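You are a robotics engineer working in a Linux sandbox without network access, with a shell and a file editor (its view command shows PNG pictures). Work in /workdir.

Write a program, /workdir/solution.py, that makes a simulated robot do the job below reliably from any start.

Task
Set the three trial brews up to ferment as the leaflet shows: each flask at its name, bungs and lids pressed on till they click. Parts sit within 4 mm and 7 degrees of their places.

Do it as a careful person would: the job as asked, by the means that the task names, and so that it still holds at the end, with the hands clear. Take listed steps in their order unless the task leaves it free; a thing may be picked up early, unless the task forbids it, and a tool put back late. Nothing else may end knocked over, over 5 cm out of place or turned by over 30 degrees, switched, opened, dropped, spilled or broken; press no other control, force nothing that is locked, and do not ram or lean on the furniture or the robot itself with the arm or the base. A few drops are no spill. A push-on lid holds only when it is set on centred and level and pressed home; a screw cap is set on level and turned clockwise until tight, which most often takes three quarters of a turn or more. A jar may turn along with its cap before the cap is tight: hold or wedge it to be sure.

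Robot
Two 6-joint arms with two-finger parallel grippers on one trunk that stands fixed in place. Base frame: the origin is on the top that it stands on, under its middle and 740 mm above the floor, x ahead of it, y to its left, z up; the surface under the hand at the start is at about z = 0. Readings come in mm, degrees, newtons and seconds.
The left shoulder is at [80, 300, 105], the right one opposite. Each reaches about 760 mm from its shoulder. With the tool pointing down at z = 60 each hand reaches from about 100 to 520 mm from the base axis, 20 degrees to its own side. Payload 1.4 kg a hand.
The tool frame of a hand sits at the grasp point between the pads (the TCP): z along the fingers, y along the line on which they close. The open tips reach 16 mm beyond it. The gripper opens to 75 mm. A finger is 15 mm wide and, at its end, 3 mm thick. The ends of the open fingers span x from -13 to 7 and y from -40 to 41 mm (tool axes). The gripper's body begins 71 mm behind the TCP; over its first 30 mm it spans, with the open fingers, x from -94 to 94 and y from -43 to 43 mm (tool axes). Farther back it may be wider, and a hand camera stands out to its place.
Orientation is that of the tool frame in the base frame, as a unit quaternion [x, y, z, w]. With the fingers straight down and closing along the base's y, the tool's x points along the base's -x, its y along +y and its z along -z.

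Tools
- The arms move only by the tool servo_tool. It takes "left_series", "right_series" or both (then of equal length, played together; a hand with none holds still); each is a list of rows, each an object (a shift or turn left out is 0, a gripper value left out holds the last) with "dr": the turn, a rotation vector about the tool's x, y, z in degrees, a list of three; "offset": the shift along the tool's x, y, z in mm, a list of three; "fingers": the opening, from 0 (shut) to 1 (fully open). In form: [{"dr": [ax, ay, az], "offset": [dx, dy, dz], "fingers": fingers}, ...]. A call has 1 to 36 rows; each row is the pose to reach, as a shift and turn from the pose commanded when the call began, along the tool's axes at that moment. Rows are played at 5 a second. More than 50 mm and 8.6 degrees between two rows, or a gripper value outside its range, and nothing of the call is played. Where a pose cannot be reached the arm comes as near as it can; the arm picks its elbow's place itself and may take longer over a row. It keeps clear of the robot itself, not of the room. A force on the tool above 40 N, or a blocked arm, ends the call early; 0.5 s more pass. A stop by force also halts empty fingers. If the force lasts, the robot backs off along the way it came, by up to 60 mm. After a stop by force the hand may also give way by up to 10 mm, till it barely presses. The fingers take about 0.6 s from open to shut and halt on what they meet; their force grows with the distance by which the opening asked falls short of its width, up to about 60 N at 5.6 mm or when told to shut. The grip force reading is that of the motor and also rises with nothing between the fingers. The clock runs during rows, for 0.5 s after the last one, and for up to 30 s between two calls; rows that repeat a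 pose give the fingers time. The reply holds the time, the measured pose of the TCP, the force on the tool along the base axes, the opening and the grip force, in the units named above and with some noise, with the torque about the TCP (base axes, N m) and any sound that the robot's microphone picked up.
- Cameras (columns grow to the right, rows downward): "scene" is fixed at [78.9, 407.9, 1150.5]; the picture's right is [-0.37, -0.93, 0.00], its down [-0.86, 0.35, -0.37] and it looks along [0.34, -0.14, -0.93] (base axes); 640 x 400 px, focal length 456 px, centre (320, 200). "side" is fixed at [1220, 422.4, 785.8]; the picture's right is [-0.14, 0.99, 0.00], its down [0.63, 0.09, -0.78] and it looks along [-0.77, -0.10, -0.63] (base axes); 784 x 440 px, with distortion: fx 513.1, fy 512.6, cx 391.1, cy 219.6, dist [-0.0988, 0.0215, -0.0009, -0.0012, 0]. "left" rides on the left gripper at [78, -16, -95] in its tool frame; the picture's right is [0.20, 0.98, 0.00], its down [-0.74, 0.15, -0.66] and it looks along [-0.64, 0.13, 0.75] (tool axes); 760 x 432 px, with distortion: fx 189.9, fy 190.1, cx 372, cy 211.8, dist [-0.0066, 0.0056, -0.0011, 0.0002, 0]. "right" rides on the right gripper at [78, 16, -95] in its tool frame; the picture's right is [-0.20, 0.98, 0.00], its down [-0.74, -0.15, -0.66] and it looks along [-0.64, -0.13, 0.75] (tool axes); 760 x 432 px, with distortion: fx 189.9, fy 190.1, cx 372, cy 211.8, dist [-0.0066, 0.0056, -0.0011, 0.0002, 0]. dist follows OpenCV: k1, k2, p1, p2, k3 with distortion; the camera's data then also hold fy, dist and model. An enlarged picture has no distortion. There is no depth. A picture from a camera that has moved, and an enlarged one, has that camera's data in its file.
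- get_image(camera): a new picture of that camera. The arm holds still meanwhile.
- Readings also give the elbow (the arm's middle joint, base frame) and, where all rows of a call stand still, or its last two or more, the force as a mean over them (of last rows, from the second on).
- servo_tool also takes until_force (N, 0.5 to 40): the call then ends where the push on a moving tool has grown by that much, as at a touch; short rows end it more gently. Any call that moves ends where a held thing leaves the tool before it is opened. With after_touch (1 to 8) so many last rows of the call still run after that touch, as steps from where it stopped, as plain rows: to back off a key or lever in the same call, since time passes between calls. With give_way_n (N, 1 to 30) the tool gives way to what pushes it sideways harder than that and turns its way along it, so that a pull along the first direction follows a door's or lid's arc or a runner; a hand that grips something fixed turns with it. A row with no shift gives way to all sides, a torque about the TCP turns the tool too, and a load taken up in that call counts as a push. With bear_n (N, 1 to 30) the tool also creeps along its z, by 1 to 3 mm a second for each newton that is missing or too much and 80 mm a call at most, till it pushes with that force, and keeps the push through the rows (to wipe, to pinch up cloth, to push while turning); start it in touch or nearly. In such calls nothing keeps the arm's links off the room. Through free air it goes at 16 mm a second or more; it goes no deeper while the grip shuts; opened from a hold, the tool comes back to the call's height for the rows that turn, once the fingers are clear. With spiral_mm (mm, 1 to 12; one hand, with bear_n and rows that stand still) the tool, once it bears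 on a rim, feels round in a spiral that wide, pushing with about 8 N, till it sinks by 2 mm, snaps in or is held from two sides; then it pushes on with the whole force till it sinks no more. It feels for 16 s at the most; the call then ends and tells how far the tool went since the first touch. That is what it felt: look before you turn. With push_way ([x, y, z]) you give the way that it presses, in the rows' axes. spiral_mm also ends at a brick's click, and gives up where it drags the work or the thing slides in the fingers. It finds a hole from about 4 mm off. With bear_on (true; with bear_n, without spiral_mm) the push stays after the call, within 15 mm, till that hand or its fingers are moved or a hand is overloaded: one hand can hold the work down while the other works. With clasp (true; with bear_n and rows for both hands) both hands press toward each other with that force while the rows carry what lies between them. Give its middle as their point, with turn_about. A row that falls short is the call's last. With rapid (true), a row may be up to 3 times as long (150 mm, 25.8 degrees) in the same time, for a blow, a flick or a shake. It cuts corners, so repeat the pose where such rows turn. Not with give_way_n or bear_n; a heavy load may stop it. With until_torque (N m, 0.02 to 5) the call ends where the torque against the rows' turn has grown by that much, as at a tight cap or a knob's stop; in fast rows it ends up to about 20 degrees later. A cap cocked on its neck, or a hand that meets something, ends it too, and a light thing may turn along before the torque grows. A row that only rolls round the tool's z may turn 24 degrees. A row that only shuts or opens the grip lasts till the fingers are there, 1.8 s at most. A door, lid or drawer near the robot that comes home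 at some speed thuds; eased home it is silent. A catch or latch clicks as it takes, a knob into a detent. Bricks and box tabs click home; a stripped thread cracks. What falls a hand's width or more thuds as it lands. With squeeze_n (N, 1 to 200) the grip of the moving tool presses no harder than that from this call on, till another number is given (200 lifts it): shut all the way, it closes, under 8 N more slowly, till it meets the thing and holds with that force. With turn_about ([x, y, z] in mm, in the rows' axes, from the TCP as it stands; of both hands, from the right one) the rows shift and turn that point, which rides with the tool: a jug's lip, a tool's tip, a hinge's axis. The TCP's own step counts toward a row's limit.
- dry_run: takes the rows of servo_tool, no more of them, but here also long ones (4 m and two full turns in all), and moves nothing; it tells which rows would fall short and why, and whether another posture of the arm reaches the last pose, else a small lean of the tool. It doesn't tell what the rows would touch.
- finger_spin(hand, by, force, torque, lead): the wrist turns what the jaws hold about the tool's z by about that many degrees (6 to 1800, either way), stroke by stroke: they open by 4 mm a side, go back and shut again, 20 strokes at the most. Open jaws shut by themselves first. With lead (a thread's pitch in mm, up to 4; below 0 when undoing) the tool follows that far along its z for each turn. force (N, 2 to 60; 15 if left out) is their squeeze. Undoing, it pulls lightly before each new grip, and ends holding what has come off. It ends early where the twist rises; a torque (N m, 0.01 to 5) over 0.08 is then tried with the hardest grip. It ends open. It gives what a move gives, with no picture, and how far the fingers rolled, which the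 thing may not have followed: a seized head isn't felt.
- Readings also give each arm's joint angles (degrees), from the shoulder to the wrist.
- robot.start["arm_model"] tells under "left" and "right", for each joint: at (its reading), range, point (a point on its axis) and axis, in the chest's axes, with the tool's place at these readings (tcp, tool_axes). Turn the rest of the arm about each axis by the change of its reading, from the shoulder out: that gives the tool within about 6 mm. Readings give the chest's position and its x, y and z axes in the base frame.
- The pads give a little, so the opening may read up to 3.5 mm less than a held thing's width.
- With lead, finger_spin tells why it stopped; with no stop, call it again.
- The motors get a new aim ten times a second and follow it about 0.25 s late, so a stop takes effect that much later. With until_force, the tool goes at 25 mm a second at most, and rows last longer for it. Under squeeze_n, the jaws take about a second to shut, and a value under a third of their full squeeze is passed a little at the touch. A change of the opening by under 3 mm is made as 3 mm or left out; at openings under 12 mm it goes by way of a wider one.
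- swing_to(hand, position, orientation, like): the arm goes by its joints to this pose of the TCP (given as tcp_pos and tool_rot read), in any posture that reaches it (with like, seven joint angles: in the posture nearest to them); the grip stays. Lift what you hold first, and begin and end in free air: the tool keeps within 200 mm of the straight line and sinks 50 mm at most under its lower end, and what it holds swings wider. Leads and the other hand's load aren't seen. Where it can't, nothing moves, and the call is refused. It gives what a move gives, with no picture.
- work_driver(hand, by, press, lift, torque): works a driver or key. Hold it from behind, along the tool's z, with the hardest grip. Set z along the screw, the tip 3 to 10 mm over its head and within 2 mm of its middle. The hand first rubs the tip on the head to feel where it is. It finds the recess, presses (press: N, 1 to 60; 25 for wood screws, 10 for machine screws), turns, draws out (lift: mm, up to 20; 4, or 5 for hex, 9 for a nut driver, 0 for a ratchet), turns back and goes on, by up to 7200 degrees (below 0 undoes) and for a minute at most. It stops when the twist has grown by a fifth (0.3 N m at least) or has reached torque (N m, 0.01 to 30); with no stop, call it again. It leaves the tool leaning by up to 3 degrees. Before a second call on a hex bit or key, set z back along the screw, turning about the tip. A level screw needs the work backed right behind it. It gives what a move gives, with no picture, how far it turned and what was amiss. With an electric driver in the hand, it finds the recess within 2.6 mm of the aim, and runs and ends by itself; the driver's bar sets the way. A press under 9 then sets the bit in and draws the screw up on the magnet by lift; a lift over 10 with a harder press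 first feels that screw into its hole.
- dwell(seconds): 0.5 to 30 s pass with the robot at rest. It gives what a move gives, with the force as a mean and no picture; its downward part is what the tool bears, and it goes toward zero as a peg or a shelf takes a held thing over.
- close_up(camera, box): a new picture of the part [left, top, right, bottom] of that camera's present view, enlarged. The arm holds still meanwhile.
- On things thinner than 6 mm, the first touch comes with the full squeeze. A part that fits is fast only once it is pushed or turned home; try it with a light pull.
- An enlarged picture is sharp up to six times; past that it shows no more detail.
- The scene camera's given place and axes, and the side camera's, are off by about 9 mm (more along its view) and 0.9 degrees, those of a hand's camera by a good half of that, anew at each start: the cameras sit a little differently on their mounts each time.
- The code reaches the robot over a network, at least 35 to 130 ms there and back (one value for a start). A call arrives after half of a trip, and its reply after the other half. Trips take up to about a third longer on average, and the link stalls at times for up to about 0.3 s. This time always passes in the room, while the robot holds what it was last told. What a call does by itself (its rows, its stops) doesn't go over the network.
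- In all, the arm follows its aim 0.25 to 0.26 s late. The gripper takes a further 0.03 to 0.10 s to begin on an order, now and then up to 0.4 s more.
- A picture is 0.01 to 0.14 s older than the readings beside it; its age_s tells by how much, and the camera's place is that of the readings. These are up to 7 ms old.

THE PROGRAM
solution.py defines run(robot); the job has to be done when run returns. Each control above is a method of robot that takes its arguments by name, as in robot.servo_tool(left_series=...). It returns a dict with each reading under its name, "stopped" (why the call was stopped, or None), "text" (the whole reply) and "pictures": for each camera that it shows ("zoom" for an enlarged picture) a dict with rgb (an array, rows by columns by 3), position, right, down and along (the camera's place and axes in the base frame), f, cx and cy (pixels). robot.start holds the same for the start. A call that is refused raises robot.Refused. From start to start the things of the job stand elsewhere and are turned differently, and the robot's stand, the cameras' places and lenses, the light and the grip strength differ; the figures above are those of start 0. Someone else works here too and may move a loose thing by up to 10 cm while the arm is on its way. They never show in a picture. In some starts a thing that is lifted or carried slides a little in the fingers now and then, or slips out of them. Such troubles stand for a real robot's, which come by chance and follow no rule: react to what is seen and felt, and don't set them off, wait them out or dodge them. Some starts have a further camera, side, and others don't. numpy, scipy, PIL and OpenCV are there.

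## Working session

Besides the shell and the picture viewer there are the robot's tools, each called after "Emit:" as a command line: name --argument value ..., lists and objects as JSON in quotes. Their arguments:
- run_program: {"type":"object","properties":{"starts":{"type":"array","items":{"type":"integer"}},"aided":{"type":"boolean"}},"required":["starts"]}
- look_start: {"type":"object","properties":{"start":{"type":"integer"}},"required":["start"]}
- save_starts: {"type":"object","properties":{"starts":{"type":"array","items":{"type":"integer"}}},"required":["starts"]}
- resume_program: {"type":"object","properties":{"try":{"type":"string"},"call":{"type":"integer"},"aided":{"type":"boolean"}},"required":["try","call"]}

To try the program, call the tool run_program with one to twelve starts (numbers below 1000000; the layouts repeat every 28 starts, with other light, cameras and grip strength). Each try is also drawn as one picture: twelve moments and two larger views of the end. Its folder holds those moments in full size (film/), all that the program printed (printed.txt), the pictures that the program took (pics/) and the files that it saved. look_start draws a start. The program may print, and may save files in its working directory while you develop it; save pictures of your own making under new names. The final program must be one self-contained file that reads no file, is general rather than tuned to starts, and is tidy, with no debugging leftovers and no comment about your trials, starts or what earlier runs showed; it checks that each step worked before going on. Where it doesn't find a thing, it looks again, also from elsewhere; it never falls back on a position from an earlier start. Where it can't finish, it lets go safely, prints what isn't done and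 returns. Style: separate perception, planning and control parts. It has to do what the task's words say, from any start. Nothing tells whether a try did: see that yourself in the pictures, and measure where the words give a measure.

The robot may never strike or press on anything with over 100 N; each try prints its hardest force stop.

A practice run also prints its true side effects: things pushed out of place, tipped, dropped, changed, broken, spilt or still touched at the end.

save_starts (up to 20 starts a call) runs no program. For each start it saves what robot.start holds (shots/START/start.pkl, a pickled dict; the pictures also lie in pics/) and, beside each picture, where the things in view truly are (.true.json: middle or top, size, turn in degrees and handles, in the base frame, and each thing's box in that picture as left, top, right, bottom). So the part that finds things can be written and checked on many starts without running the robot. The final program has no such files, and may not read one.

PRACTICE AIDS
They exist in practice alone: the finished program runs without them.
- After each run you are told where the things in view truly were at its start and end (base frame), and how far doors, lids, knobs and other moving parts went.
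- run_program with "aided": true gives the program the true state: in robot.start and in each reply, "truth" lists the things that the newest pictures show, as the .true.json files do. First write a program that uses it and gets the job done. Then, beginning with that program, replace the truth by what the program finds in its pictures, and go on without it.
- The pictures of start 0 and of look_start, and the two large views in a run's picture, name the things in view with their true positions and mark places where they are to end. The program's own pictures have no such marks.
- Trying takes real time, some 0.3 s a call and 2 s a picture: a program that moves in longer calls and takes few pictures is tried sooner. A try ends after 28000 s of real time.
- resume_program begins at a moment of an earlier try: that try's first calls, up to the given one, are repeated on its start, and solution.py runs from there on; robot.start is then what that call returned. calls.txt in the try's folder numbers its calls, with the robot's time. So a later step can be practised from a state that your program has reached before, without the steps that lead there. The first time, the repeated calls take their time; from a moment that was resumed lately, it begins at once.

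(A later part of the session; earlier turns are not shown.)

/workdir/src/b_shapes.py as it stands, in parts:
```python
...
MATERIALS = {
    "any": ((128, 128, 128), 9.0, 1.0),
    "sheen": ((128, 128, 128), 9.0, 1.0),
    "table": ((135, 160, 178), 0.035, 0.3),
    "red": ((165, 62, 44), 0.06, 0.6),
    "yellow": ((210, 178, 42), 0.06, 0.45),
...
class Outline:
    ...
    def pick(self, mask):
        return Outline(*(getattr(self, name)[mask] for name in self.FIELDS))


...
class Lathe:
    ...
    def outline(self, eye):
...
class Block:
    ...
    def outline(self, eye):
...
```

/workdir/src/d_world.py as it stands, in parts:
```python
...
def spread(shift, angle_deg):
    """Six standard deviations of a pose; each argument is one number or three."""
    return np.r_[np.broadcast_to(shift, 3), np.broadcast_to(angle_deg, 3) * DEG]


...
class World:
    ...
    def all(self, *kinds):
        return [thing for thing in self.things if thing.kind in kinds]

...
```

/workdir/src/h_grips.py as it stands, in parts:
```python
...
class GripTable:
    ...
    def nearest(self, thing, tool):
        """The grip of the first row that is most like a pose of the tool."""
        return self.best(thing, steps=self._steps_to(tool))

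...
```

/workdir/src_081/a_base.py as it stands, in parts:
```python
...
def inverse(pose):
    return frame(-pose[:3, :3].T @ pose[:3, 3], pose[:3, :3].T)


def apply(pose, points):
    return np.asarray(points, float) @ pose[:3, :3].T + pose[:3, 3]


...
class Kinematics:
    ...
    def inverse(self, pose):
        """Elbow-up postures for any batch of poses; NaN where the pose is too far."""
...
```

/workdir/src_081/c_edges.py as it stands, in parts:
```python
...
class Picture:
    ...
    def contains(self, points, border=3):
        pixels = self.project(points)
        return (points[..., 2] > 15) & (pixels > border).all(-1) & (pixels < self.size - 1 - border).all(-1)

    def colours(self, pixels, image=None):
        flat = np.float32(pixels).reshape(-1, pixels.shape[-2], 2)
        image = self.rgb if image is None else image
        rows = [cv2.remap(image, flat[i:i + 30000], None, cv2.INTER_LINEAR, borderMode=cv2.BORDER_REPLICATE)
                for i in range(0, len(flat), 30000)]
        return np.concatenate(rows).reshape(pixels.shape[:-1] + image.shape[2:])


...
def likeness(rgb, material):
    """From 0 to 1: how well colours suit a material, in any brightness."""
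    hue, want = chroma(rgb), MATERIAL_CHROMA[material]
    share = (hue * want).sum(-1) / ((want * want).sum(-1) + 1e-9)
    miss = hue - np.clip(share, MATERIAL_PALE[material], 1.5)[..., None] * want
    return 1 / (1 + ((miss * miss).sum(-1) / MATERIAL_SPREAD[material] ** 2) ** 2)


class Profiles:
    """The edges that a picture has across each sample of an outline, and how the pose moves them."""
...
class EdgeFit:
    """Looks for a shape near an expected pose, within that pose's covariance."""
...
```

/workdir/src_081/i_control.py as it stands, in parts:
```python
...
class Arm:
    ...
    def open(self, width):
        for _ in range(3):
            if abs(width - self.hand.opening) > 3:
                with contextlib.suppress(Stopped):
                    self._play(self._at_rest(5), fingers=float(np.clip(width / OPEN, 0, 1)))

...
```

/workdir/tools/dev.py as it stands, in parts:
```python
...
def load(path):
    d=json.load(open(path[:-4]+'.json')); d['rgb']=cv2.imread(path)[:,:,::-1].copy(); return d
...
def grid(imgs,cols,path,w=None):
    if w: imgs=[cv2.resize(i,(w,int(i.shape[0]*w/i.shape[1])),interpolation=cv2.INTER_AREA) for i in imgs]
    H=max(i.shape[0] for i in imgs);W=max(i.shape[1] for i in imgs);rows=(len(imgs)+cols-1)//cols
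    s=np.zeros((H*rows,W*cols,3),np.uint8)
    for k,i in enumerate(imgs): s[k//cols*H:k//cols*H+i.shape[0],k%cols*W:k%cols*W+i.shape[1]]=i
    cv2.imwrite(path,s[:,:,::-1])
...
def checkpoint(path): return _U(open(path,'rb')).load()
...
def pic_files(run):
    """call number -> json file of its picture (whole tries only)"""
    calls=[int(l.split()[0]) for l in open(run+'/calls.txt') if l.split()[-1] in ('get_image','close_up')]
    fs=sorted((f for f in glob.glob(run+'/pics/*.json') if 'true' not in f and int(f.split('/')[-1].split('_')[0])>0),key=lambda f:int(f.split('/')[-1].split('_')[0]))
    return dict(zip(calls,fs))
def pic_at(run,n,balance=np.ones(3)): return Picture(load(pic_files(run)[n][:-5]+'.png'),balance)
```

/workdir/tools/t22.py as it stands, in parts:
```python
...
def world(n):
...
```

```bash
cd /workdir; cut -c1-150 runs/083_start150/log.txt | grep -v "round\| miss \| bear " | awk '/\[6[0-9][0-9]/,/\[728/' | tail -70; ls runs/083_start150
```

```text
   [650] left cup 72/71, lid 74/75 off [ 2.3 -0.1  0.7] tilt [-0.3 -0. ] w 40.6
   [651] press 6.3 [474.5 281.8 248.7] F [-1.9, 1.0, 4.3]
   [652] left cup 74/74, lid 74/74 off [ 2.1 -0.1  0.7] tilt [-0.2 -0.1] w 40.6
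  [652 t733] _fasten L on cup 
   [653] press 8.4 [474.7 282.3 248.6] F [-0.7, 0.2, 5.7]
   [654] left cup 73/73, lid 75/75 off [ 2.2 -0.1  0.7] tilt [-0.1 -0.1] w 40.6
   [655] press 14.7 [474.  282.7 249.3] F [-1.0, 0.2, 14.6]
   [656] left cup 73/74, lid 73/73 off [ 2.  -0.1  0.8] tilt [0.2 0. ] w 40.6
   !! 657 ['heard: snap']
   [657] press 19.9 [473.8 283.  246.2] F [-0.1, 0.4, 13.7]
   [658] left cup 75/75, lid 72/71 off [ 2.2  0.2 -0.3] tilt [-0.  -0.1] w 40.6
  [658 t739] _let_go L on cup h-4/p39
 [660 t743] confirm L lid on cup
  [662] left cup 66/68, lid 83/83 at [ 1.7  1.9 75. ] tilt 0.7
== checkpoint 662 placed 12 real 1379 wait 1292
[662 t746] place lid:ci
 chose None 0.76 [ 84.3 -64.3]
 [662 t746] park R 1.22
 [662 t746] take L lid h-168/p40 on holder
  [668] left lid 77/78 at [ 83.4 -63.5  -0.6] tilt 0.1
  [671] left lid 60/60 at [ 83.3 -63.4  -0.6] tilt 0.1
  [672] shut 40.6 31.6
  [673] left lid 59/58 at [ 7.9  0.4 15.9] tilt 0.7 w 40.6
  [675] left lid 72/72 at [ 7.7  0.4 16.1] tilt 0.7 w 40.6
 [675 t770] put L on holder
  leaving 0.96 h-46/p39
  [679] left lid 75/75 off [-17.6 -51.   22.4] tilt [-1.2  0.4] w 40.3
  [682] scene holder 41/42 off [ 1.1 -0.4 20.3] tilt [-0.   0.4] w 40.3
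  [683] side holder 66/66 off [ 1.  -0.2 20.3] tilt [-0.   0.4] w 40.3
  [684] left holder 69/70, lid 61/61 off [ 0.3 -0.5 20. ] tilt [0.  0.4] w 40.3
  [686] left holder 70/70, lid 57/57 off [-0.2  0.2 10.1] tilt [ 0.1 -0.1] w 40.3
  [688] left holder 67/67, lid 60/60 off [ 1.6 -2.6 10.7] tilt [-0.2  0.2] w 40.3
  [688 t783] _lower L on holder h-46/p39
   slid False 47 51 19 44 47 15 - - - - - -
   [691] left holder 69/69, lid 43/43 off [ 1.  -1.3  0.6] tilt [0.  0.1] w 40.3
   [692] press 2.0 [366.7 -71.1  49.2] F [0.3, -0.4, 2.5]
   slid True 70 50 16 46 40 31 - - - - - -
   [694] left holder 69/69, lid 41/40 off [ 9.2 -0.6 -2.2] tilt [0.1 0.1] w 40.3
  [694 t787] _let_go L on holder h-46/p39
 [696 t791] confirm L lid on holder
  [698] left holder 71/71, lid 48/46 at [-37.1   5.2  28.9] tilt 1.3
== checkpoint 698 placed 12 real 1461 wait 1363
[698 t794] place lid:ci
 chose ('lid', 'cider') 1.06 [371.9 -75.3]
 [698 t794] park R 1.22
 [698 t794] take L lid h-46/p50 on cup
  [703] left lid 50/50 at [-38.   2.  31.] tilt 0.7
  [706] left lid NO 29/30 at [-38.   2.  31.] tilt 0.7
  FAIL take the lid isn't where it was
[706 t802] recover the lid isn't where it was
 [707 t804] find lid
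  [708] scene holder 52/52 at [ 354.7 -109.1    0.2] tilt 0.3
  [709] scene lid 80/80 at [-39.3  -1.5  31. ] tilt 1.4
[709 t804] place lid:ci
 chose ('lid', 'cider') 1.06 [368.2 -72.1]
 [709 t804] park R 1.22
 [709 t804] take L lid h-46/p50 on cup
  [714] left lid 49/51 at [-39.2  -1.3  31.6] tilt 1.0
  [717] left lid NO 28/32 at [-39.2  -1.3  31.6] tilt 1.0
  FAIL take the lid isn't where it was
[717 t812] recover the lid isn't where it was
 [718 t814] find lid
  [719] scene holder 54/53 at [ 354.8 -108.9    0.1] tilt 0.2
  [720] scene lid 71/76 at [-39.3  -1.3  31.6] tilt 1.1
[720 t814] place lid:ci
 chose ('lid', 'cider') 0.86 [368.6 -72. ]
 [720 t814] park R 1.22
 [720 t814] take L lid h-61/p50 on cup
  [725] left lid 49/52 at [-39.1  -1.2  31.7] tilt 1.1
  [728] left lid NO 27/33 at [-39.1  -1.2  31.7] tilt 1.1
calls.txt
ck_180.pkl
ck_239.pkl
ck_304.pkl
ck_357.pkl
ck_419.pkl
ck_46.pkl
ck_469.pkl
ck_508.pkl
ck_547.pkl
ck_586.pkl
ck_619.pkl
ck_662.pkl
ck_698.pkl
ck_92.pkl
film
film.png
log.txt
moves.pkl
pics
printed.txt
solution.py
```

```bash
cd /workdir; cat > /tmp/v.py <<'E'
exec(open('tools/dev.py').read())
run='runs/083_start150'; F=pic_files(run)
imgs=[load(F[n][:-5]+'.png')['rgb'] for n in (688,691,694,698,703,706,709,728,762)]
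grid(imgs,3,'/tmp/a.png',520)
E
python3 /tmp/v.py; cat src/h_grips.py
```

```text
# ======================================================================================
# PLANNING: where things go, and how they are gripped on the way there
# ======================================================================================

HEADINGS = np.arange(48) * 7.5 * DEG


class Hold:
    """How a round thing is held. Its tools are poses in the thing's axes; those of a row differ only
    by a turn about the thing's axis, so the thing can be taken with one and left with another."""

    def __init__(self, point, depth, pitches, width, squeeze, setbacks=(), weight=0.0):
        """point: the place on the thing that is gripped; depth: how far it lies beyond the TCP; pitches: the
        least and the most lean of the tool in degrees; setbacks: how far a level tool may stay back
        where room or reach are short; squeeze and weight: in N."""
        self.point, self.depth, self.pitches = np.array(point), depth, range(pitches[0], pitches[1] + 1, 5)
        self.width, self.opening, self.squeeze = width, min(width + 26, OPEN), squeeze
        self.setbacks, self.weight = (0, *setbacks), weight

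    def tools(self):
        rotations = tool_rotation(HEADINGS, np.array(self.pitches)[:, None] * DEG)
        return np.concatenate([frame(self.point - rotations[..., 2] * (self.depth + setback * (1 - UP)), rotations)
                               for setback in self.setbacks])

    def shallowness(self, tools):
        return np.maximum(np.linalg.norm(tools[..., :3, 3] - self.point, axis=-1) - self.depth, 0)

    def tools_like(self, tool):
        return upright((0, 0, 0), HEADINGS)[None] @ tool


class TubeHold(Hold):
    """The tube is held across its level part, where it can't swing round."""

    def tools(self):
        angles = itertools.product((0, 180), self.pitches, range(-75, 76, 5))
        rotations = tool_rotation(*(np.array(list(angles)).T * DEG))
        return frame(self.point - self.depth * rotations[..., 2], rotations)[:, None]

    def tools_like(self, tool):
        return tool[None, None]


HOLDS = {
    **{name: Hold(143 * UP, 0, (15, 100), 36, 50, setbacks=(5, 10), weight=5.6) for name in BREWS},
    "water": Hold(108 * UP, 0, (15, 100), 52, 40, setbacks=(6,), weight=2.0),
    "bung": Hold(30.5 * UP, 6, (-40, 75), 38, 45),
    "cup": Hold(62 * UP, 0, (15, 100), 34, 20),
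    "float": Hold(28 * UP, 6, (-40, 75), 21, 20, setbacks=(4, 8)),
    "lid": Hold(14.5 * UP, 6, (-40, 75), 42.6, 35),
    "tube": TubeHold((TUBE_SPAN / 2, 0, 161), 4, (-15, 60), 9.6, 35),
}


class Seat:
    """A place for a thing, in the axes of its base (None is the bench). Heights count from that place."""

    def __init__(self, base, position, yaw=0.0, mouth=0.0, rest=0.0, press=0.0, sure=0.0, play=3.0, leeway=0.0,
                 shove=0.0):
        """mouth: the height at which the thing begins to go in; rest: the height down to which it is carried;
        press: about the force in N at which it clicks; sure: the share of that from which a thing that looks
        to be down truly is; play: how far it can sit off centre; leeway: how much worse than well it may be
        aimed; shove: how far along x it is pushed once it is in."""
        self.base, self.local = base, upright(position, yaw)
        self.bases = [base] if base else []
        # The points of the thing that have to meet an opening, and the heights at which they do.
        self.tips, self.mouths = np.zeros((1, 3)), np.array([mouth])
        self.mouth, self.rest, self.press, self.sure = mouth, rest, press, sure
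        self.play, self.leeway, self.shove = play, leeway, shove
        self.drop = 0.0 if press else rest
        self.hover = mouth + (18.0 if base else 30.0)

    @property
    def pose(self):
        return self.local if self.base is None else self.base.pose @ self.local

    def aimed(self, shift):
        """The same seat, moved by a shift in the base's axes."""
        seat = copy.copy(self)
        seat.local = shifted(self.local, shift if self.base is None else shift @ self.base.pose[:3, :3])
        return seat

    def course(self, height):
        """Where the thing is carried at a height."""
        return np.array([np.interp(height, (3, 11), (self.shove, 0)), 0, height])

    def offsets(self, thing):
        """Where the thing's tips are, counted from where they are to be."""
        return apply(inverse(self.pose) @ thing.pose, self.tips) - self.tips

    def height(self, thing):
        return self.offsets(thing)[0, 2]

    def holds(self, thing):
        """Whether the thing sits here, as nearly as a camera can tell."""
        x, y, z = self.offsets(thing)[0]
        return np.hypot(x, y) < self.play + 6 and abs(z) < (5 if self.press else 3.5) and tilt_of(thing.pose) < 7 * DEG


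class TubeSeat(Seat):
    """The tube's long leg goes into the jar's lid, and then its short leg into a bung."""

    COLLAR = np.array([TUBE_SPAN, 0, 116])

    def __init__(self, bung, jar):
        super().__init__(bung, (0, 0, bung.shape.height), mouth=64, play=0.5, leeway=0.9)
        self.jar, self.bases = jar, [bung, jar]
        self.tips, self.mouths = np.array([(TUBE_SPAN, 0, 96), (0, 0, 0)]), np.array([20, 64])

    @property
    def pose(self):
        mouth = super().pose[:3, 3]
        x, y, _ = mouth - apply(self.jar.pose, self.jar.shape.height * UP)
        return upright(mouth, np.arctan2(y, x)) @ frame(-self.COLLAR)

    def course(self, height):
        hole = apply(inverse(self.pose) @ self.jar.pose, self.jar.shape.height * UP)
        return np.array([np.interp(height, (28, 50), (0, 0.7 * hole[0])), 0, height])


def well_seat(stand, name):
    """The tube hangs straightest with its two vessels as far apart as their wells allow."""
    return Seat(stand, WELLS[name], mouth=STAND_TOP - WELLS[name][2], play=2.0, leeway=0.4,
                shove={"water": 3.0, "ginger": -4.0}.get(name, 0))


def bung_seat(flask):
    return Seat(flask, (0, 0, 139), mouth=16, rest=12, press=28, play=0.5, leeway=0.1)


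def cup_seat(bung):
    return Seat(bung, (0, 0, 6), mouth=22, play=0.4, leeway=0.5)


def float_seat(cup):
    return Seat(cup, FLOAT_SEAT, mouth=49, rest=41, leeway=0.6)


def lid_seat(cup):
    return Seat(cup, (0, 0, 76), mouth=8, rest=1, press=21, sure=1.1, play=0.5, leeway=0.2)


def bench_seat(position):
    return Seat(None, position, play=10, leeway=3)


def holder_seat(holder):
    """From up here a thing can be taken with the hand leaning farther, which makes the arm reach farther."""
    return Seat(holder, (-40, 0, 32), play=10, leeway=2)


def present_seat(thing):
    """Where a thing stands now: on the bench, or as deep in something as its kind goes."""
    if thing.parent is None:
        return bench_seat(thing.local[:3, 3])
    return Seat(thing.parent, thing.local[:3, 3], yaw_of(thing.local), mouth=65 if thing.kind == "tube" else 22,
                leeway=0.4)


class Grip:
    """A pose of the tool in a thing's axes, its heading in the base's, and the shift from there to free air."""

    def __init__(self, thing, tool, heading, away):
        self.thing, self.tool, self.heading, self.away = thing, tool, heading, away

    def at(self, place, twist=0.0):
        """The tool's pose with the thing at some place. How a round thing is turned doesn't count."""
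        tool = inverse(self.thing.local) if self.thing.held else self.tool
        turned = 0 if self.thing.kind == "tube" else self.heading + twist - tool_angles(place @ tool)[0]
        return place @ upright((0, 0, 0), turned) @ tool

    def over(self, seat, height, twist=0.0):
        return self.at(seat.pose @ frame(seat.course(height)), twist)


class GripTable:
    """Grips of one hand on a thing at some pose, scored from 0 to 1; below 0 where they can't be had."""

    LEAST_GAP, LEAST_ROOM = 5.0, 2.5 * DEG

    def __init__(self, world, hand, thing, tools, pose, rise, close=(), push=0.0):
        """rise: how far the thing must go straight up from there; close: what the fingertips may come up
        to; push: the force with which the thing is pressed down."""
        hold, poses = HOLDS[thing.kind], pose @ tools
        heading, pitch, bank = tool_angles(poses)
        self.tools, self.heading, self.pitch = tools, heading, pitch
        self.least_gap, self.least_room = np.array([self.LEAST_GAP, self.LEAST_ROOM]) * (1 - 0.5 * world.daring)
        x, y, _ = pose[:3, 3] - hand.kinematics.base
        standing = Clearance(world, hand, hold.opening, {thing: pose}, (thing, *close), alone=True)
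        lifted = Clearance(world, hand, hold.width, {thing: None}, close, alone=True)
        facing = np.abs(wrap(heading - np.arctan2(y, x))) < 135 * DEG
        merit = self._merit(lifted, shifted(poses, (rise + 6) * UP), facing)
        merit = np.minimum(merit, self._merit(standing, poses, merit >= 0, push))
        plane = turn(2, heading) @ turn(0, bank)
        aways = np.array([-46 * poses[..., :3, 2], plane @ (-5, 0, 45), plane @ (-55, 0, 8)])
        merits = np.array([self._merit(standing, shifted(poses, away), merit >= 0) - 0.02 * k
                           for k, away in enumerate(aways[:1] if thing.kind == "tube" else aways)])
        self.away = np.take_along_axis(aways, merits.argmax(0)[None, ..., None], 0)[0]
        merit = np.minimum(merit, merits.max(0))
        swing, roll = np.abs(np.nan_to_num(hand.posture_for(poses)[..., 4:])).transpose(2, 0, 1)
        lean = np.copysign(np.arccos(np.clip(-poses[..., 2, 2], -1, 1)), pitch)
        strain = 0.17 * swing + 0.11 * roll + 0.35 * np.abs(lean - 35 * DEG) + 0.07 * hold.shallowness(tools)
        self.score = np.where(merit >= 0, (0.2 + 0.8 * merit) * np.exp(-strain), -1)

    def _merit(self, clearance, poses, wanted, push=0.0):
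        merit = np.full(wanted.shape, -1.0)
        gaps, room = clearance.judge(poses[wanted], push)
        merit[wanted] = np.minimum(np.minimum((gaps - self.least_gap) / 15, (room - self.least_room) / (7 * DEG)), 1)
        return merit

    def best(self, thing, row=0, steps=0):
        """The best grip of a row, or the one that is so many steps round from it."""
        index = row, (self.score[row].argmax() + steps) % self.score.shape[1]
        return Grip(thing, self.tools[index], self.heading[index], self.away[index])

    def _steps_to(self, tool):
        return np.abs(wrap(self.heading[0] - tool_angles(tool)[0])).argmin() - self.score[0].argmax()

    def nearest(self, thing, tool):
        """The grip of the first row that is most like a pose of the tool."""
        return self.best(thing, steps=self._steps_to(tool))

    def span(self, thing, tool):
        """Two grips three steps apart, with free ones between them, round a pose of the tool."""
        steps = self._steps_to(tool)
        scores = np.roll(self.score[0], 3 - steps - self.score[0].argmax())
        first = steps - 3 + np.argmax([scores[k:k + 4].min() for k in range(4)])
        return [self.best(thing, steps=first), self.best(thing, steps=first + 3)]

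    def sweep(self, thing):
        """Grips that turn a held thing from the best one through a quarter turn, as far as there is room."""
        free = np.roll(self.score[0], -self.score[0].argmax()) >= 0
        left, right = (np.argmin(np.r_[side[:9], False]) // 3 for side in (free[1:], free[:0:-1]))
        left = min(left, max(1, 3 - right))
        steps = [*range(left + 1), *range(left - 1, -min(right, 3 - left) - 1, -1)]
        return [self.best(thing, steps=3 * step) for step in steps]


class Transfer:
    """The best grip for one hand to take a thing, such that it can also set it on a seat."""

    def __init__(self, hand, thing, seat, taking, leaving):
        self.hand, self.thing, self.seat = hand, thing, seat
        worse, better = np.sort([taking.score.max(1), leaving.score.max(1)], axis=0)
        scores = worse + 0.2 * worse.clip(0) * better
        self.score, self.grip = scores.max(), taking.best(thing, scores.argmax())


class Planner:
    """Chooses hands and grips, and resting places for a change of grip."""

    GOOD = 0.35
    REACH = 380.0          # from an arm's foot to where it works best

    def __init__(self, world):
        self.world, self.rng = world, np.random.default_rng(0)
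        self.whim = 0.0          # how far chance decides, so that a grip that keeps failing gives way to others

    def taking(self, hand, thing, seat=None):
        pose, seat = (thing.pose, present_seat(thing)) if seat is None else (seat.pose, seat)
        table = GripTable(self.world, hand, thing, HOLDS[thing.kind].tools(), pose, seat.hover, seat.bases)
        table.score *= np.outer(*(1 - self.whim * self.rng.random(count) for count in table.score.shape))
        return table

    def leaving(self, hand, thing, seat):
        hold = HOLDS[thing.kind]
        tools = hold.tools_like(inverse(thing.local)) if thing.parent is hand else hold.tools()
        table = GripTable(self.world, hand, thing, tools, shifted(seat.pose, seat.drop * UP), seat.hover - seat.drop,
                          seat.bases[:1], seat.press)
        if seat.mouth and thing.kind != "tube" and not thing.held:
            table.score[table.pitch < 12 * DEG] = -1          # the thing would hide its opening from the camera
        return table

    def direct(self, things, seat):
        """The best transfer of any of these like things to a seat; None if there is none."""
        transfers = []
        for hand in self.world.hands.values():
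            leaving = self.leaving(hand, things[0], seat)
            if leaving.score.max() >= 0:
                transfers += [Transfer(hand, thing, seat, self.taking(hand, thing), leaving) for thing in things]
            if any(transfer.score > self.GOOD for transfer in transfers):
                break
        return max((t for t in transfers if t.score >= 0), key=lambda transfer: transfer.score, default=None)

    def bench_seats(self, thing, hands):
        """Free places on the bench for a thing, those first that suit these hands best."""
        if thing.kind in ("cup", "tube"):
            return []
        spots = np.array(list(itertools.product(range(100, 750, 45), range(-450, 750, 45), [2.0])))
        hulls = MAST + [hull for hand in self.world.hands.values() for hull in keep_out(hand.kinematics)]
        hulls += [hull for other in self.world.things if not other.held for hull in other.hulls()]
        gaps = np.min([hull.distance(spots) for hull in hulls], axis=0) - np.abs(thing.shape.corners[:, :2]).max()
        strain = np.max([np.abs(np.linalg.norm(spots - hand.kinematics.base, axis=1) - self.REACH)
                         for hand in hands], axis=0) + 2 * np.maximum(70 - gaps, 0)
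        free = self.world.fence.on_bench(spots) & (gaps > 25)
        return [bench_seat((*spots[k, :2], 0)) for k in np.argsort(strain) if free[k]]

    def ferry(self, thing, seat):
        """The best transfer to a resting place from which the thing can go on to its seat."""
        hands, best, best_score = self.world.hands.values(), None, 0.0
        takings = {hand: self.taking(hand, thing) for hand in hands}
        leavings = {hand: self.leaving(hand, thing, seat) for hand in hands}
        for giver, taker in itertools.product(hands, hands):
            if takings[giver].score.max() < 0 or leavings[taker].score.max() < 0:
                continue
            raised = [holder_seat(self.world.one("holder"))] * (thing.kind in ("float", "lid") and not thing.parent)
            for via in self.bench_seats(thing, (giver, taker))[:12] + raised:
                first = Transfer(giver, thing, via, takings[giver], self.leaving(giver, thing, via))
                if first.score > best_score:
                    second = Transfer(taker, thing, seat, self.taking(taker, thing, via), leavings[taker])
                    if min(first.score, second.score) > best_score:
                        best, best_score = first, min(first.score, second.score)
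                if best_score > self.GOOD:
                    return best
        return best
```

View /tmp/a.png

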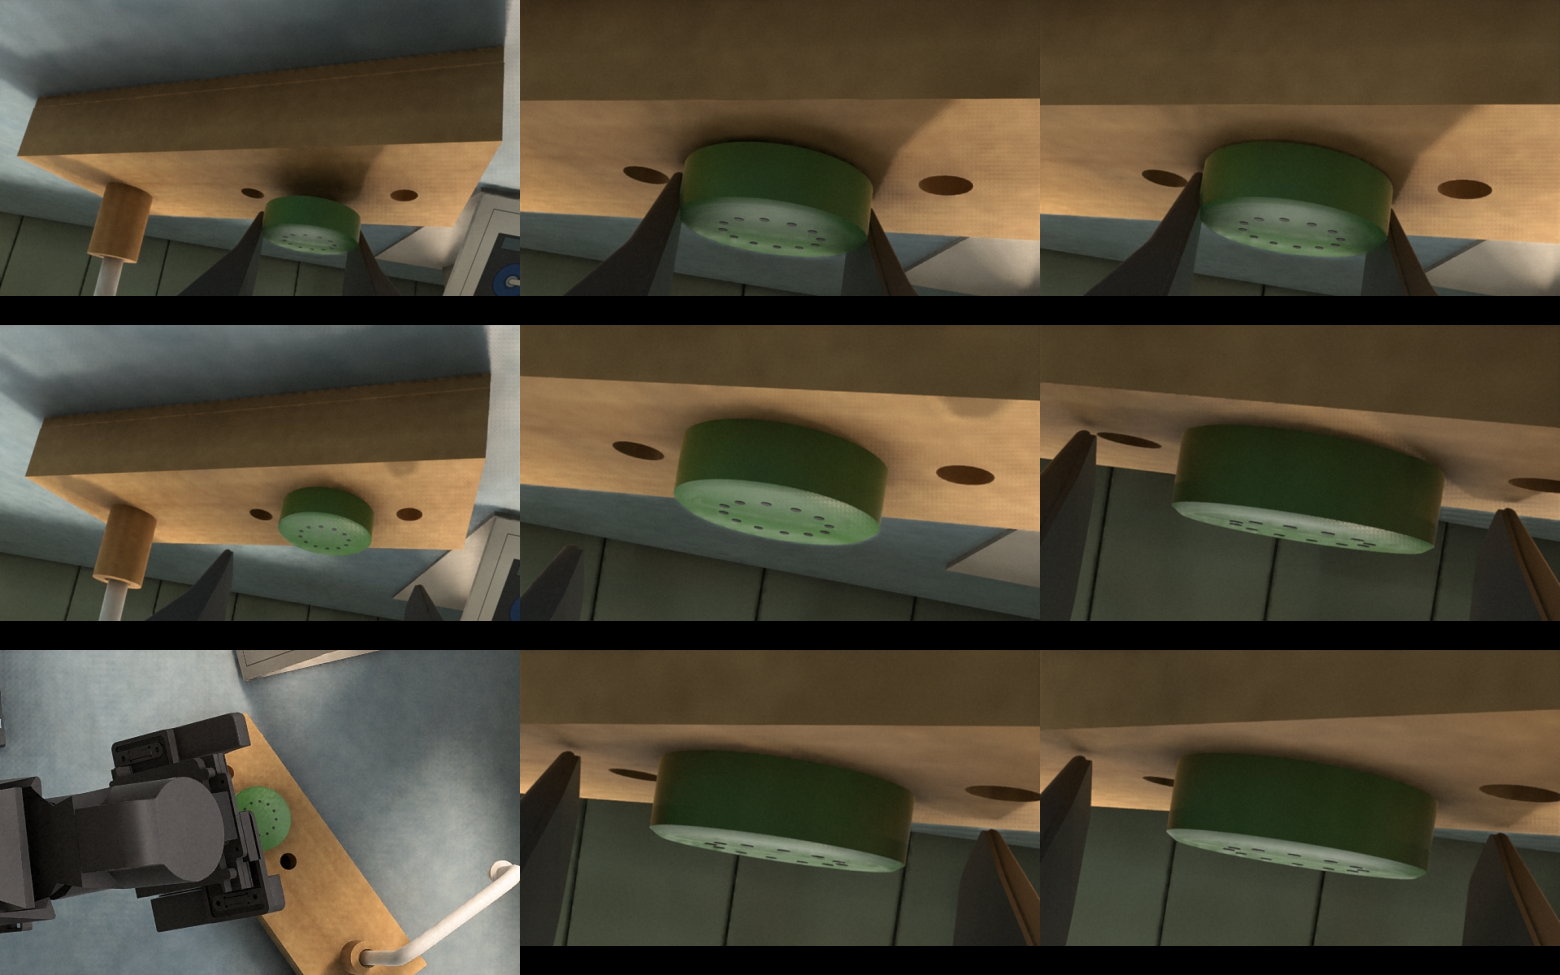

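```bash
cd /workdir; cat src/c_edges.py; grep -n "def lid_shape" -A22 src/b_shapes.py; grep -n "MATERIALS" -A28 src/b_shapes.py | head -80
```

```text
# ======================================================================================
# PERCEPTION: fitting a shape's edges to a picture
# ======================================================================================

class Picture:
    """A picture with its lens. Its pose is the one that the robot reports."""

    def __init__(self, data, balance=np.ones(3)):
        self.rgb = np.asarray(data["rgb"], np.float32) * np.float32(balance)
        self.size = np.array(self.rgb.shape[1::-1])
        self.focal = np.array([data["f"], data.get("fy", data["f"])], float)
        self.centre = np.array([data["cx"], data["cy"]], float) - 0.5
        self.distortion = data.get("dist")
        axes = np.array([data["right"], data["down"], data["along"]], float).T
        self.pose = frame(data["position"], Rotation.from_matrix(axes).as_matrix())

    def project(self, points):
        """Pixels of points given in the camera's axes."""
        depth = np.maximum(points[..., 2], 1.0)
        x, y = np.clip(points[..., 0] / depth, -4, 4), np.clip(points[..., 1] / depth, -4, 4)
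        if self.distortion is not None:
            k1, k2, p1, p2, k3 = self.distortion
            r = np.minimum(x * x + y * y, 6.0)
            gain = 1 + r * (k1 + r * (k2 + r * k3))
            x, y = (x * gain + 2 * p1 * x * y + p2 * (r + 2 * x * x),
                    y * gain + 2 * p2 * x * y + p1 * (r + 2 * y * y))
        return np.stack([x, y], -1) * self.focal + self.centre

    def contains(self, points, border=3):
        pixels = self.project(points)
        return (points[..., 2] > 15) & (pixels > border).all(-1) & (pixels < self.size - 1 - border).all(-1)

    def colours(self, pixels, image=None):
        flat = np.float32(pixels).reshape(-1, pixels.shape[-2], 2)
        image = self.rgb if image is None else image
        rows = [cv2.remap(image, flat[i:i + 30000], None, cv2.INTER_LINEAR, borderMode=cv2.BORDER_REPLICATE)
                for i in range(0, len(flat), 30000)]
        return np.concatenate(rows).reshape(pixels.shape[:-1] + image.shape[2:])


def chroma(rgb):
    red, green, blue = rgb[..., 0], rgb[..., 1], rgb[..., 2]
    return np.stack([red - green, (red + green) / 2 - blue], -1) / (red + green + blue + 20)[..., None]


MATERIAL_CHROMA = chroma(np.array([m[0] for m in MATERIALS.values()], float))
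MATERIAL_SPREAD, MATERIAL_PALE = np.array([m[1:] for m in MATERIALS.values()]).T


def likeness(rgb, material):
    """From 0 to 1: how well colours suit a material, in any brightness."""
    hue, want = chroma(rgb), MATERIAL_CHROMA[material]
    share = (hue * want).sum(-1) / ((want * want).sum(-1) + 1e-9)
    miss = hue - np.clip(share, MATERIAL_PALE[material], 1.5)[..., None] * want
    return 1 / (1 + ((miss * miss).sum(-1) / MATERIAL_SPREAD[material] ** 2) ** 2)


class Profiles:
    """The edges that a picture has across each sample of an outline, and how the pose moves them."""

    def __init__(self, picture, outline, pose, spread, widest):
        """pose: the thing in the camera's axes; spread: a root of that pose's covariance."""
        points = apply(pose, outline.points)
        pixels = picture.project(points)
        slopes = np.stack([picture.project(points + 0.05 * axis) - pixels for axis in pose[:3, :3].T], -1) / 0.05
        tangents = unit(np.einsum("nij,nj->ni", slopes, outline.tangents))
        normals = tangents[:, ::-1] * (-1, 1)
        normals *= np.where(np.einsum("ni,nij,nj->n", normals, slopes, outline.inward) < 0, -1, 1)[:, None]
        shifts = np.einsum("ni,nij->nj", normals, slopes)
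        self.pixels, self.normals = pixels, normals
        self.jacobian = np.c_[shifts, np.cross(outline.points, shifts)]
        self.scale = np.median(np.linalg.norm(slopes, 2, axis=(1, 2)))       # pixels per mm
        self.sigma = np.linalg.norm(self.jacobian @ spread, axis=1)
        self.reach = int(np.clip(3.3 * np.percentile(self.sigma, 85) + 5, 6, widest))
        self.grain = float(np.clip(0.22 * self.scale, 0.7, 1.6))
        self._find_edges(picture, outline, tangents)

    def _find_edges(self, picture, outline, tangents):
        gap = int(round(2.2 * self.grain))
        steps = np.arange(-self.reach - gap, self.reach + gap + 1.0)
        lines = self.pixels[:, None] + steps[:, None] * self.normals[:, None]
        beside = np.linspace(-1, 1, 5) * np.clip(0.7 * self.scale, 1, 4)
        strips = np.mean([picture.colours(lines + b * tangents[:, None]) for b in beside], axis=0)
        slope = np.linalg.norm(gaussian_filter1d(strips, self.grain, axis=1, order=1), axis=2) * 2.5 * self.grain
        smooth = gaussian_filter1d(strips, 0.7 * self.grain, axis=1)
        inner, outer = smooth[:, 2 * gap:], smooth[:, :-2 * gap]
        count = slope.shape[1]
        left, middle, right = (slope[:, gap + k:count - gap + k] for k in (-1, 0, 1))
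        peak = (middle > left) & (middle >= right) & (middle > 3)
        self.offsets = steps[gap:-gap] + np.where(peak, (left - right) / (2 * (left - 2 * middle + right) - 1e-6), 0)
        own, other = outline.inner[:, None], outline.outer[:, None]
        suits = likeness(inner, own) * np.where(other == ANY, 1, 0.2 + 0.8 * likeness(outer, other))
        stands_out = np.where((other == ANY) & (MATERIAL_PALE[own] > 0.4) & (own != ANY),
                              1 - 0.75 * likeness(outer, own), 1)
        contrast = middle ** 2 / (middle ** 2 + np.where(own == ANY, 9.0, 12.0) ** 2)
        inside = ((lines[:, gap:-gap] > gap) & (lines[:, gap:-gap] < picture.size - 1 - gap)).all(-1)
        self.strength = peak * inside * contrast * suits * stands_out

    def scores(self, moves, width):
        """How well each row of edge shifts meets edges, judged at a width in pixels."""
        heat = np.zeros_like(self.strength)
        for k in range(-int(2.5 * width), int(2.5 * width) + 1):
            heat = np.maximum(heat, np.roll(self.strength, k, axis=1) * np.exp(-0.5 * (k / width) ** 2))
        heat[:, [0, -1]] = 0
        columns = np.clip(np.rint(moves).astype(int) + self.reach, 0, 2 * self.reach)
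        return np.log(0.15 + heat)[np.arange(len(heat)), columns].mean(1)

    def nearest(self, moves, width):
        """The best edge near each shifted sample: its offset and its weight."""
        weights = self.strength * np.exp(-0.5 * ((self.offsets - moves[:, None]) / width) ** 2)
        rows, best = np.arange(len(moves)), weights.argmax(1)
        return self.offsets[rows, best], weights[rows, best]


class Sighting:
    """A thing's pose in a camera's axes as the picture alone has it: pose, twist and information."""

    def __init__(self, pose, twist, information, quality, count):
        self.pose, self.twist, self.information = pose, twist, information
        self.quality, self.count = quality, count


class EdgeFit:
    """Looks for a shape near an expected pose, within that pose's covariance."""

    EVIDENCE = 40.0      # how many independent edge samples a thing is worth
    FEWEST = 14

    def __init__(self, picture, shape, expected, covariance, hidden, rng):
        """hidden(points) tells which points, in the camera's axes, lie behind something else."""
        self.picture, self.shape, self.expected, self.hidden, self.rng = picture, shape, expected, hidden, rng
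        values, vectors = np.linalg.eigh(covariance)
        self.spread = vectors * np.sqrt(np.maximum(values, 1e-12))

    def pose_at(self, guess):
        return self.expected @ twist_to_frame(self.spread @ guess)

    def profiles(self, guess, widest):
        pose = self.pose_at(guess)
        outline = self.shape.outline(inverse(pose)[:3, 3])
        outline = outline.pick(outline.seen & self.picture.contains(apply(pose, outline.points)))
        if len(outline.points) >= self.FEWEST:
            outline = outline.pick(~self.hidden(apply(pose, outline.points)))
        if len(outline.points) < self.FEWEST:
            return None
        return Profiles(self.picture, outline, pose, self.spread, widest)

    def search(self, profiles):
        """A few distinct guesses at which many edges meet."""
        effect = profiles.jacobian @ self.spread
        guesses = np.vstack([np.zeros(6), 1.3 * self.rng.standard_normal((3000, 6))])
        width = max(0.3 * np.median(profiles.sigma), profiles.grain)
        gram = effect.T @ effect / len(effect)
        while True:
            scores = self.EVIDENCE * profiles.scores(guesses @ effect.T, width) - 0.5 * (guesses ** 2).sum(1)
            leaders = self._distinct(guesses[np.argsort(-scores)[:300]], effect, width, 12)
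            if width <= profiles.grain:
                return self._distinct(leaders, effect, 3 * width, 4)
            scatter = np.linalg.cholesky(np.linalg.inv(3 * gram / width ** 2 + 3 * np.eye(6)))
            guesses = np.repeat(leaders, 120, axis=0)
            guesses = np.vstack([leaders, guesses + self.rng.standard_normal(guesses.shape) @ scatter.T])
            width = max(0.6 * width, profiles.grain)

    @staticmethod
    def _distinct(guesses, effect, apart, most):
        moves, kept = guesses @ effect.T, []
        free = np.ones(len(guesses), bool)
        while free.any() and len(kept) < most:
            kept.append(int(np.argmax(free)))
            free &= np.sqrt(((moves - moves[kept[-1]]) ** 2).mean(1)) > apart
        return guesses[kept]

    def refine(self, guess):
        """Pulls a guess onto the edges near it; gives its score and the sighting."""
        for widths in ((4, 3, 2), (2, 1.5, 1.2, 1.2)):
            profiles = self.profiles(guess, 16)
            if profiles is None:
                return -np.inf, None
            effect, origin = profiles.jacobian @ self.spread, guess
            noise = np.hypot(0.35, 0.12 * profiles.scale)
            for width in widths:
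                offsets, found = profiles.nearest(effect @ (guess - origin), width * profiles.grain)
                weights = found * min(1, self.EVIDENCE / max(found.sum(), 1)) / noise ** 2
                gram = (effect.T * weights) @ effect
                guess = np.linalg.solve(gram + np.eye(6), (effect.T * weights) @ offsets + gram @ origin)
        information = (profiles.jacobian.T * weights) @ profiles.jacobian
        twist = np.linalg.lstsq(information, (profiles.jacobian.T * weights) @ offsets, rcond=1e-9)[0]
        score = self.EVIDENCE * np.log(0.15 + found).mean() - 0.5 * guess @ guess
        return score, Sighting(self.pose_at(origin), twist, information, found.mean(), len(found))

    def best(self):
        profiles = self.profiles(np.zeros(6), 150)
        if profiles is None:
            return None
        return max((self.refine(guess) for guess in self.search(profiles)), key=lambda fit: fit[0])[1]


6:MATERIALS = {
7-    "any": ((128, 128, 128), 9.0, 1.0),
8-    "sheen": ((128, 128, 128), 9.0, 1.0),
9-    "table": ((135, 160, 178), 0.035, 0.3),
10-    "red": ((165, 62, 44), 0.06, 0.6),
11-    "yellow": ((210, 178, 42), 0.06, 0.45),
12-    "green": ((66, 138, 66), 0.06, 0.45),
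13-    "blue": ((70, 108, 185), 0.05, 0.6),
14-    "cider": ((195, 128, 30), 0.06, 0.5),
15-    "plum": ((112, 32, 56), 0.07, 0.45),
16-    "ginger": ((192, 186, 138), 0.035, 0.5),
17-    "water": ((160, 192, 215), 0.04, 0.3),
18-    "paper": ((214, 208, 188), 0.035, 0.2),
19-    "white": ((179, 187, 191), 0.05, 0.0),
20-    "wood": ((178, 134, 76), 0.045, 0.6),
21-    "dark": ((78, 80, 84), 0.05, 0.0),
22-}
23:MATERIAL_INDEX = {name: i for i, name in enumerate(MATERIALS)}
24-ANY, SHEEN = MATERIAL_INDEX["any"], MATERIAL_INDEX["sheen"]
25-
26-
27-class Outline:
28-    """Samples of a thing's edges in its own axes.
29-
30-    Each has a point, a tangent, a direction into the face that is seen beside it, that face's
31-    material, the material on the other side (ANY for the background) and whether it is seen.
32-    """
33-
34-    FIELDS = ("points", "tangents", "inward", "inner", "outer", "seen")
35-
36-    def __init__(self, points, tangents, inward, inner, outer, seen):
37-        count = len(points)
38-        self.points = np.asarray(points, float)
39-        self.tangents = np.broadcast_to(tangents, (count, 3))
40-        self.inward = np.broadcast_to(inward, (count, 3))
41-        self.inner = np.broadcast_to(inner, count)
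42-        self.outer = np.broadcast_to(outer, count)
43-        self.seen = np.broadcast_to(seen, count)
44-
45-    @classmethod
46-    def join(cls, outlines):
47-        return cls(*(np.concatenate([getattr(o, name) for o in outlines]) for name in cls.FIELDS))
48-
49-    def pick(self, mask):
50-        return Outline(*(getattr(self, name)[mask] for name in self.FIELDS))
51-
```

```bash
cd /workdir; grep -n "lid" src/b_shapes.py; cat > /tmp/v.py <<'E'
exec(open('tools/dev.py').read())
run='runs/083_start150'; job=checkpoint(run+'/ck_698.pkl'); cam=job.eyes.cameras['left']; print(cam.balance)
lid=[t for t in job.world.all('lid') if t.parent and t.parent.kind=='holder'][0]
moves=pickle.load(open(run+'/moves.pkl','rb'))
imgs=[]
for n in (691,706,728,762):
    pic=pic_at(run,n,cam.balance); m=[m for m in moves if m['n']<=n and m['side']=='left'][-1]
    cam.parent.read=m['read']
    exp=inverse(cam.pose)@lid.pose
    best=None
    for k in range(3):
        s=EdgeFit(pic,lid.shape,exp,np.diag(spread(4,1.5)**2),lambda p:np.zeros(len(p),bool),np.random.default_rng(k)).best()
        if best is None or s.quality>best.quality: best=s
    pose=best.pose; o=lid.shape.outline(inverse(pose)[:3,3]); o=o.pick(o.seen&pic.contains(apply(pose,o.points)))
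    pr=Profiles(pic,o,pose,np.eye(6)*1e-3,16); off,found=pr.nearest(np.zeros(len(o.points)),1.2*pr.grain)
    print(n,best.quality,pr.scale,pr.grain)
    img=np.clip(pic.rgb*1.5,0,255).astype(np.uint8)
    for p,f in zip(pr.pixels,found): cv2.circle(img,(int(p[0]),int(p[1])),3,(int(255*(1-f)),int(255*f),255*int(f>.6)),-1)
    imgs.append(img)
    if n==706:
        for p,nm,f,i,ou in list(zip(pr.pixels,pr.normals,found,o.inner,o.outer))[::3]:
            c=pic.colours(np.array([[p+5*nm,p-5*nm]]))[0]; print(p.round(),round(f,2),list(MATERIALS)[i],list(MATERIALS)[ou],c[0].round(),c[1].round(),likeness(c[0],i).round(2),likeness(c[1],i).round(2))
grid(imgs,2,'/tmp/a.png',760)
E
python3 /tmp/v.py
```

```text
54:    """A convex solid, as the planes round some points."""
63:        """Points along the solid's edges and across its faces, about step apart."""
79:        """Whether the solid, grown by margin, lies between each point and the eye."""
318:    "lid": Shape([Lathe([(0, 0, "green", ""), (21.3, 0, "green", "o|"), (21.3, 11.5, "green", "o"),
[0.95 0.99 1.05]
691 0.443479866606263 6.834903422333487 1.503678752913367
706 0.31207045936289857 10.294488633847916 1.6
[301. 144.] 0.02 green any [27. 33. 13.] [61. 50. 37.] 0.04 0.01
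[243. 146.] 0.85 any any [32. 34. 16.] [64. 54. 42.] 1.0 1.0
[595. 214.] 0.28 any any [56. 48. 31.] [63. 53. 42.] 1.0 1.0
[561. 195.] 0.01 green any [28. 31. 15.] [49. 39. 25.] 0.05 0.01
[496. 175.] 0.04 green any [27. 32. 14.] [76. 59. 40.] 0.07 0.01
[411. 157.] 0.02 green any [29. 36. 16.] [55. 42. 27.] 0.07 0.01
[326. 146.] 0.03 green any [26. 32. 13.] [59. 48. 32.] 0.04 0.01
[240. 260.] 0.25 green sheen [30. 39. 19.] [ 99. 113. 101.] 0.15 0.23
[205. 260.] 0.86 any sheen [29. 36. 16.] [80. 94. 79.] 1.0 1.0
[557. 315.] 0.96 any sheen [37. 39. 19.] [72. 92. 65.] 1.0 1.0
[500. 300.] 0.08 green sheen [35. 45. 21.] [123. 131. 112.] 0.09 0.15
[420. 284.] 0.51 green sheen [30. 44. 23.] [115. 127. 114.] 0.66 0.18
[333. 270.] 0.91 green sheen [29. 45. 25.] [105. 120. 107.] 0.97 0.25
[595. 246.] 0.0 green any [133. 110.  89.] [123. 101.  79.] 0.01 0.01
[588. 290.] 0.01 green any [31. 31. 23.] [17. 18. 14.] 0.07 0.13
[216. 165.] 0.0 green any [45. 41. 20.] [61. 52. 27.] 0.01 0.01
[209. 210.] 0.0 green any [42. 41. 19.] [63. 56. 30.] 0.01 0.01
[201. 255.] 0.0 green any [29. 37. 17.] [40. 42. 25.] 0.11 0.06
728 0.3336459042751724 9.832895950664916 1.6
762 0.11138199761488671 10.426550365134103 1.6
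```

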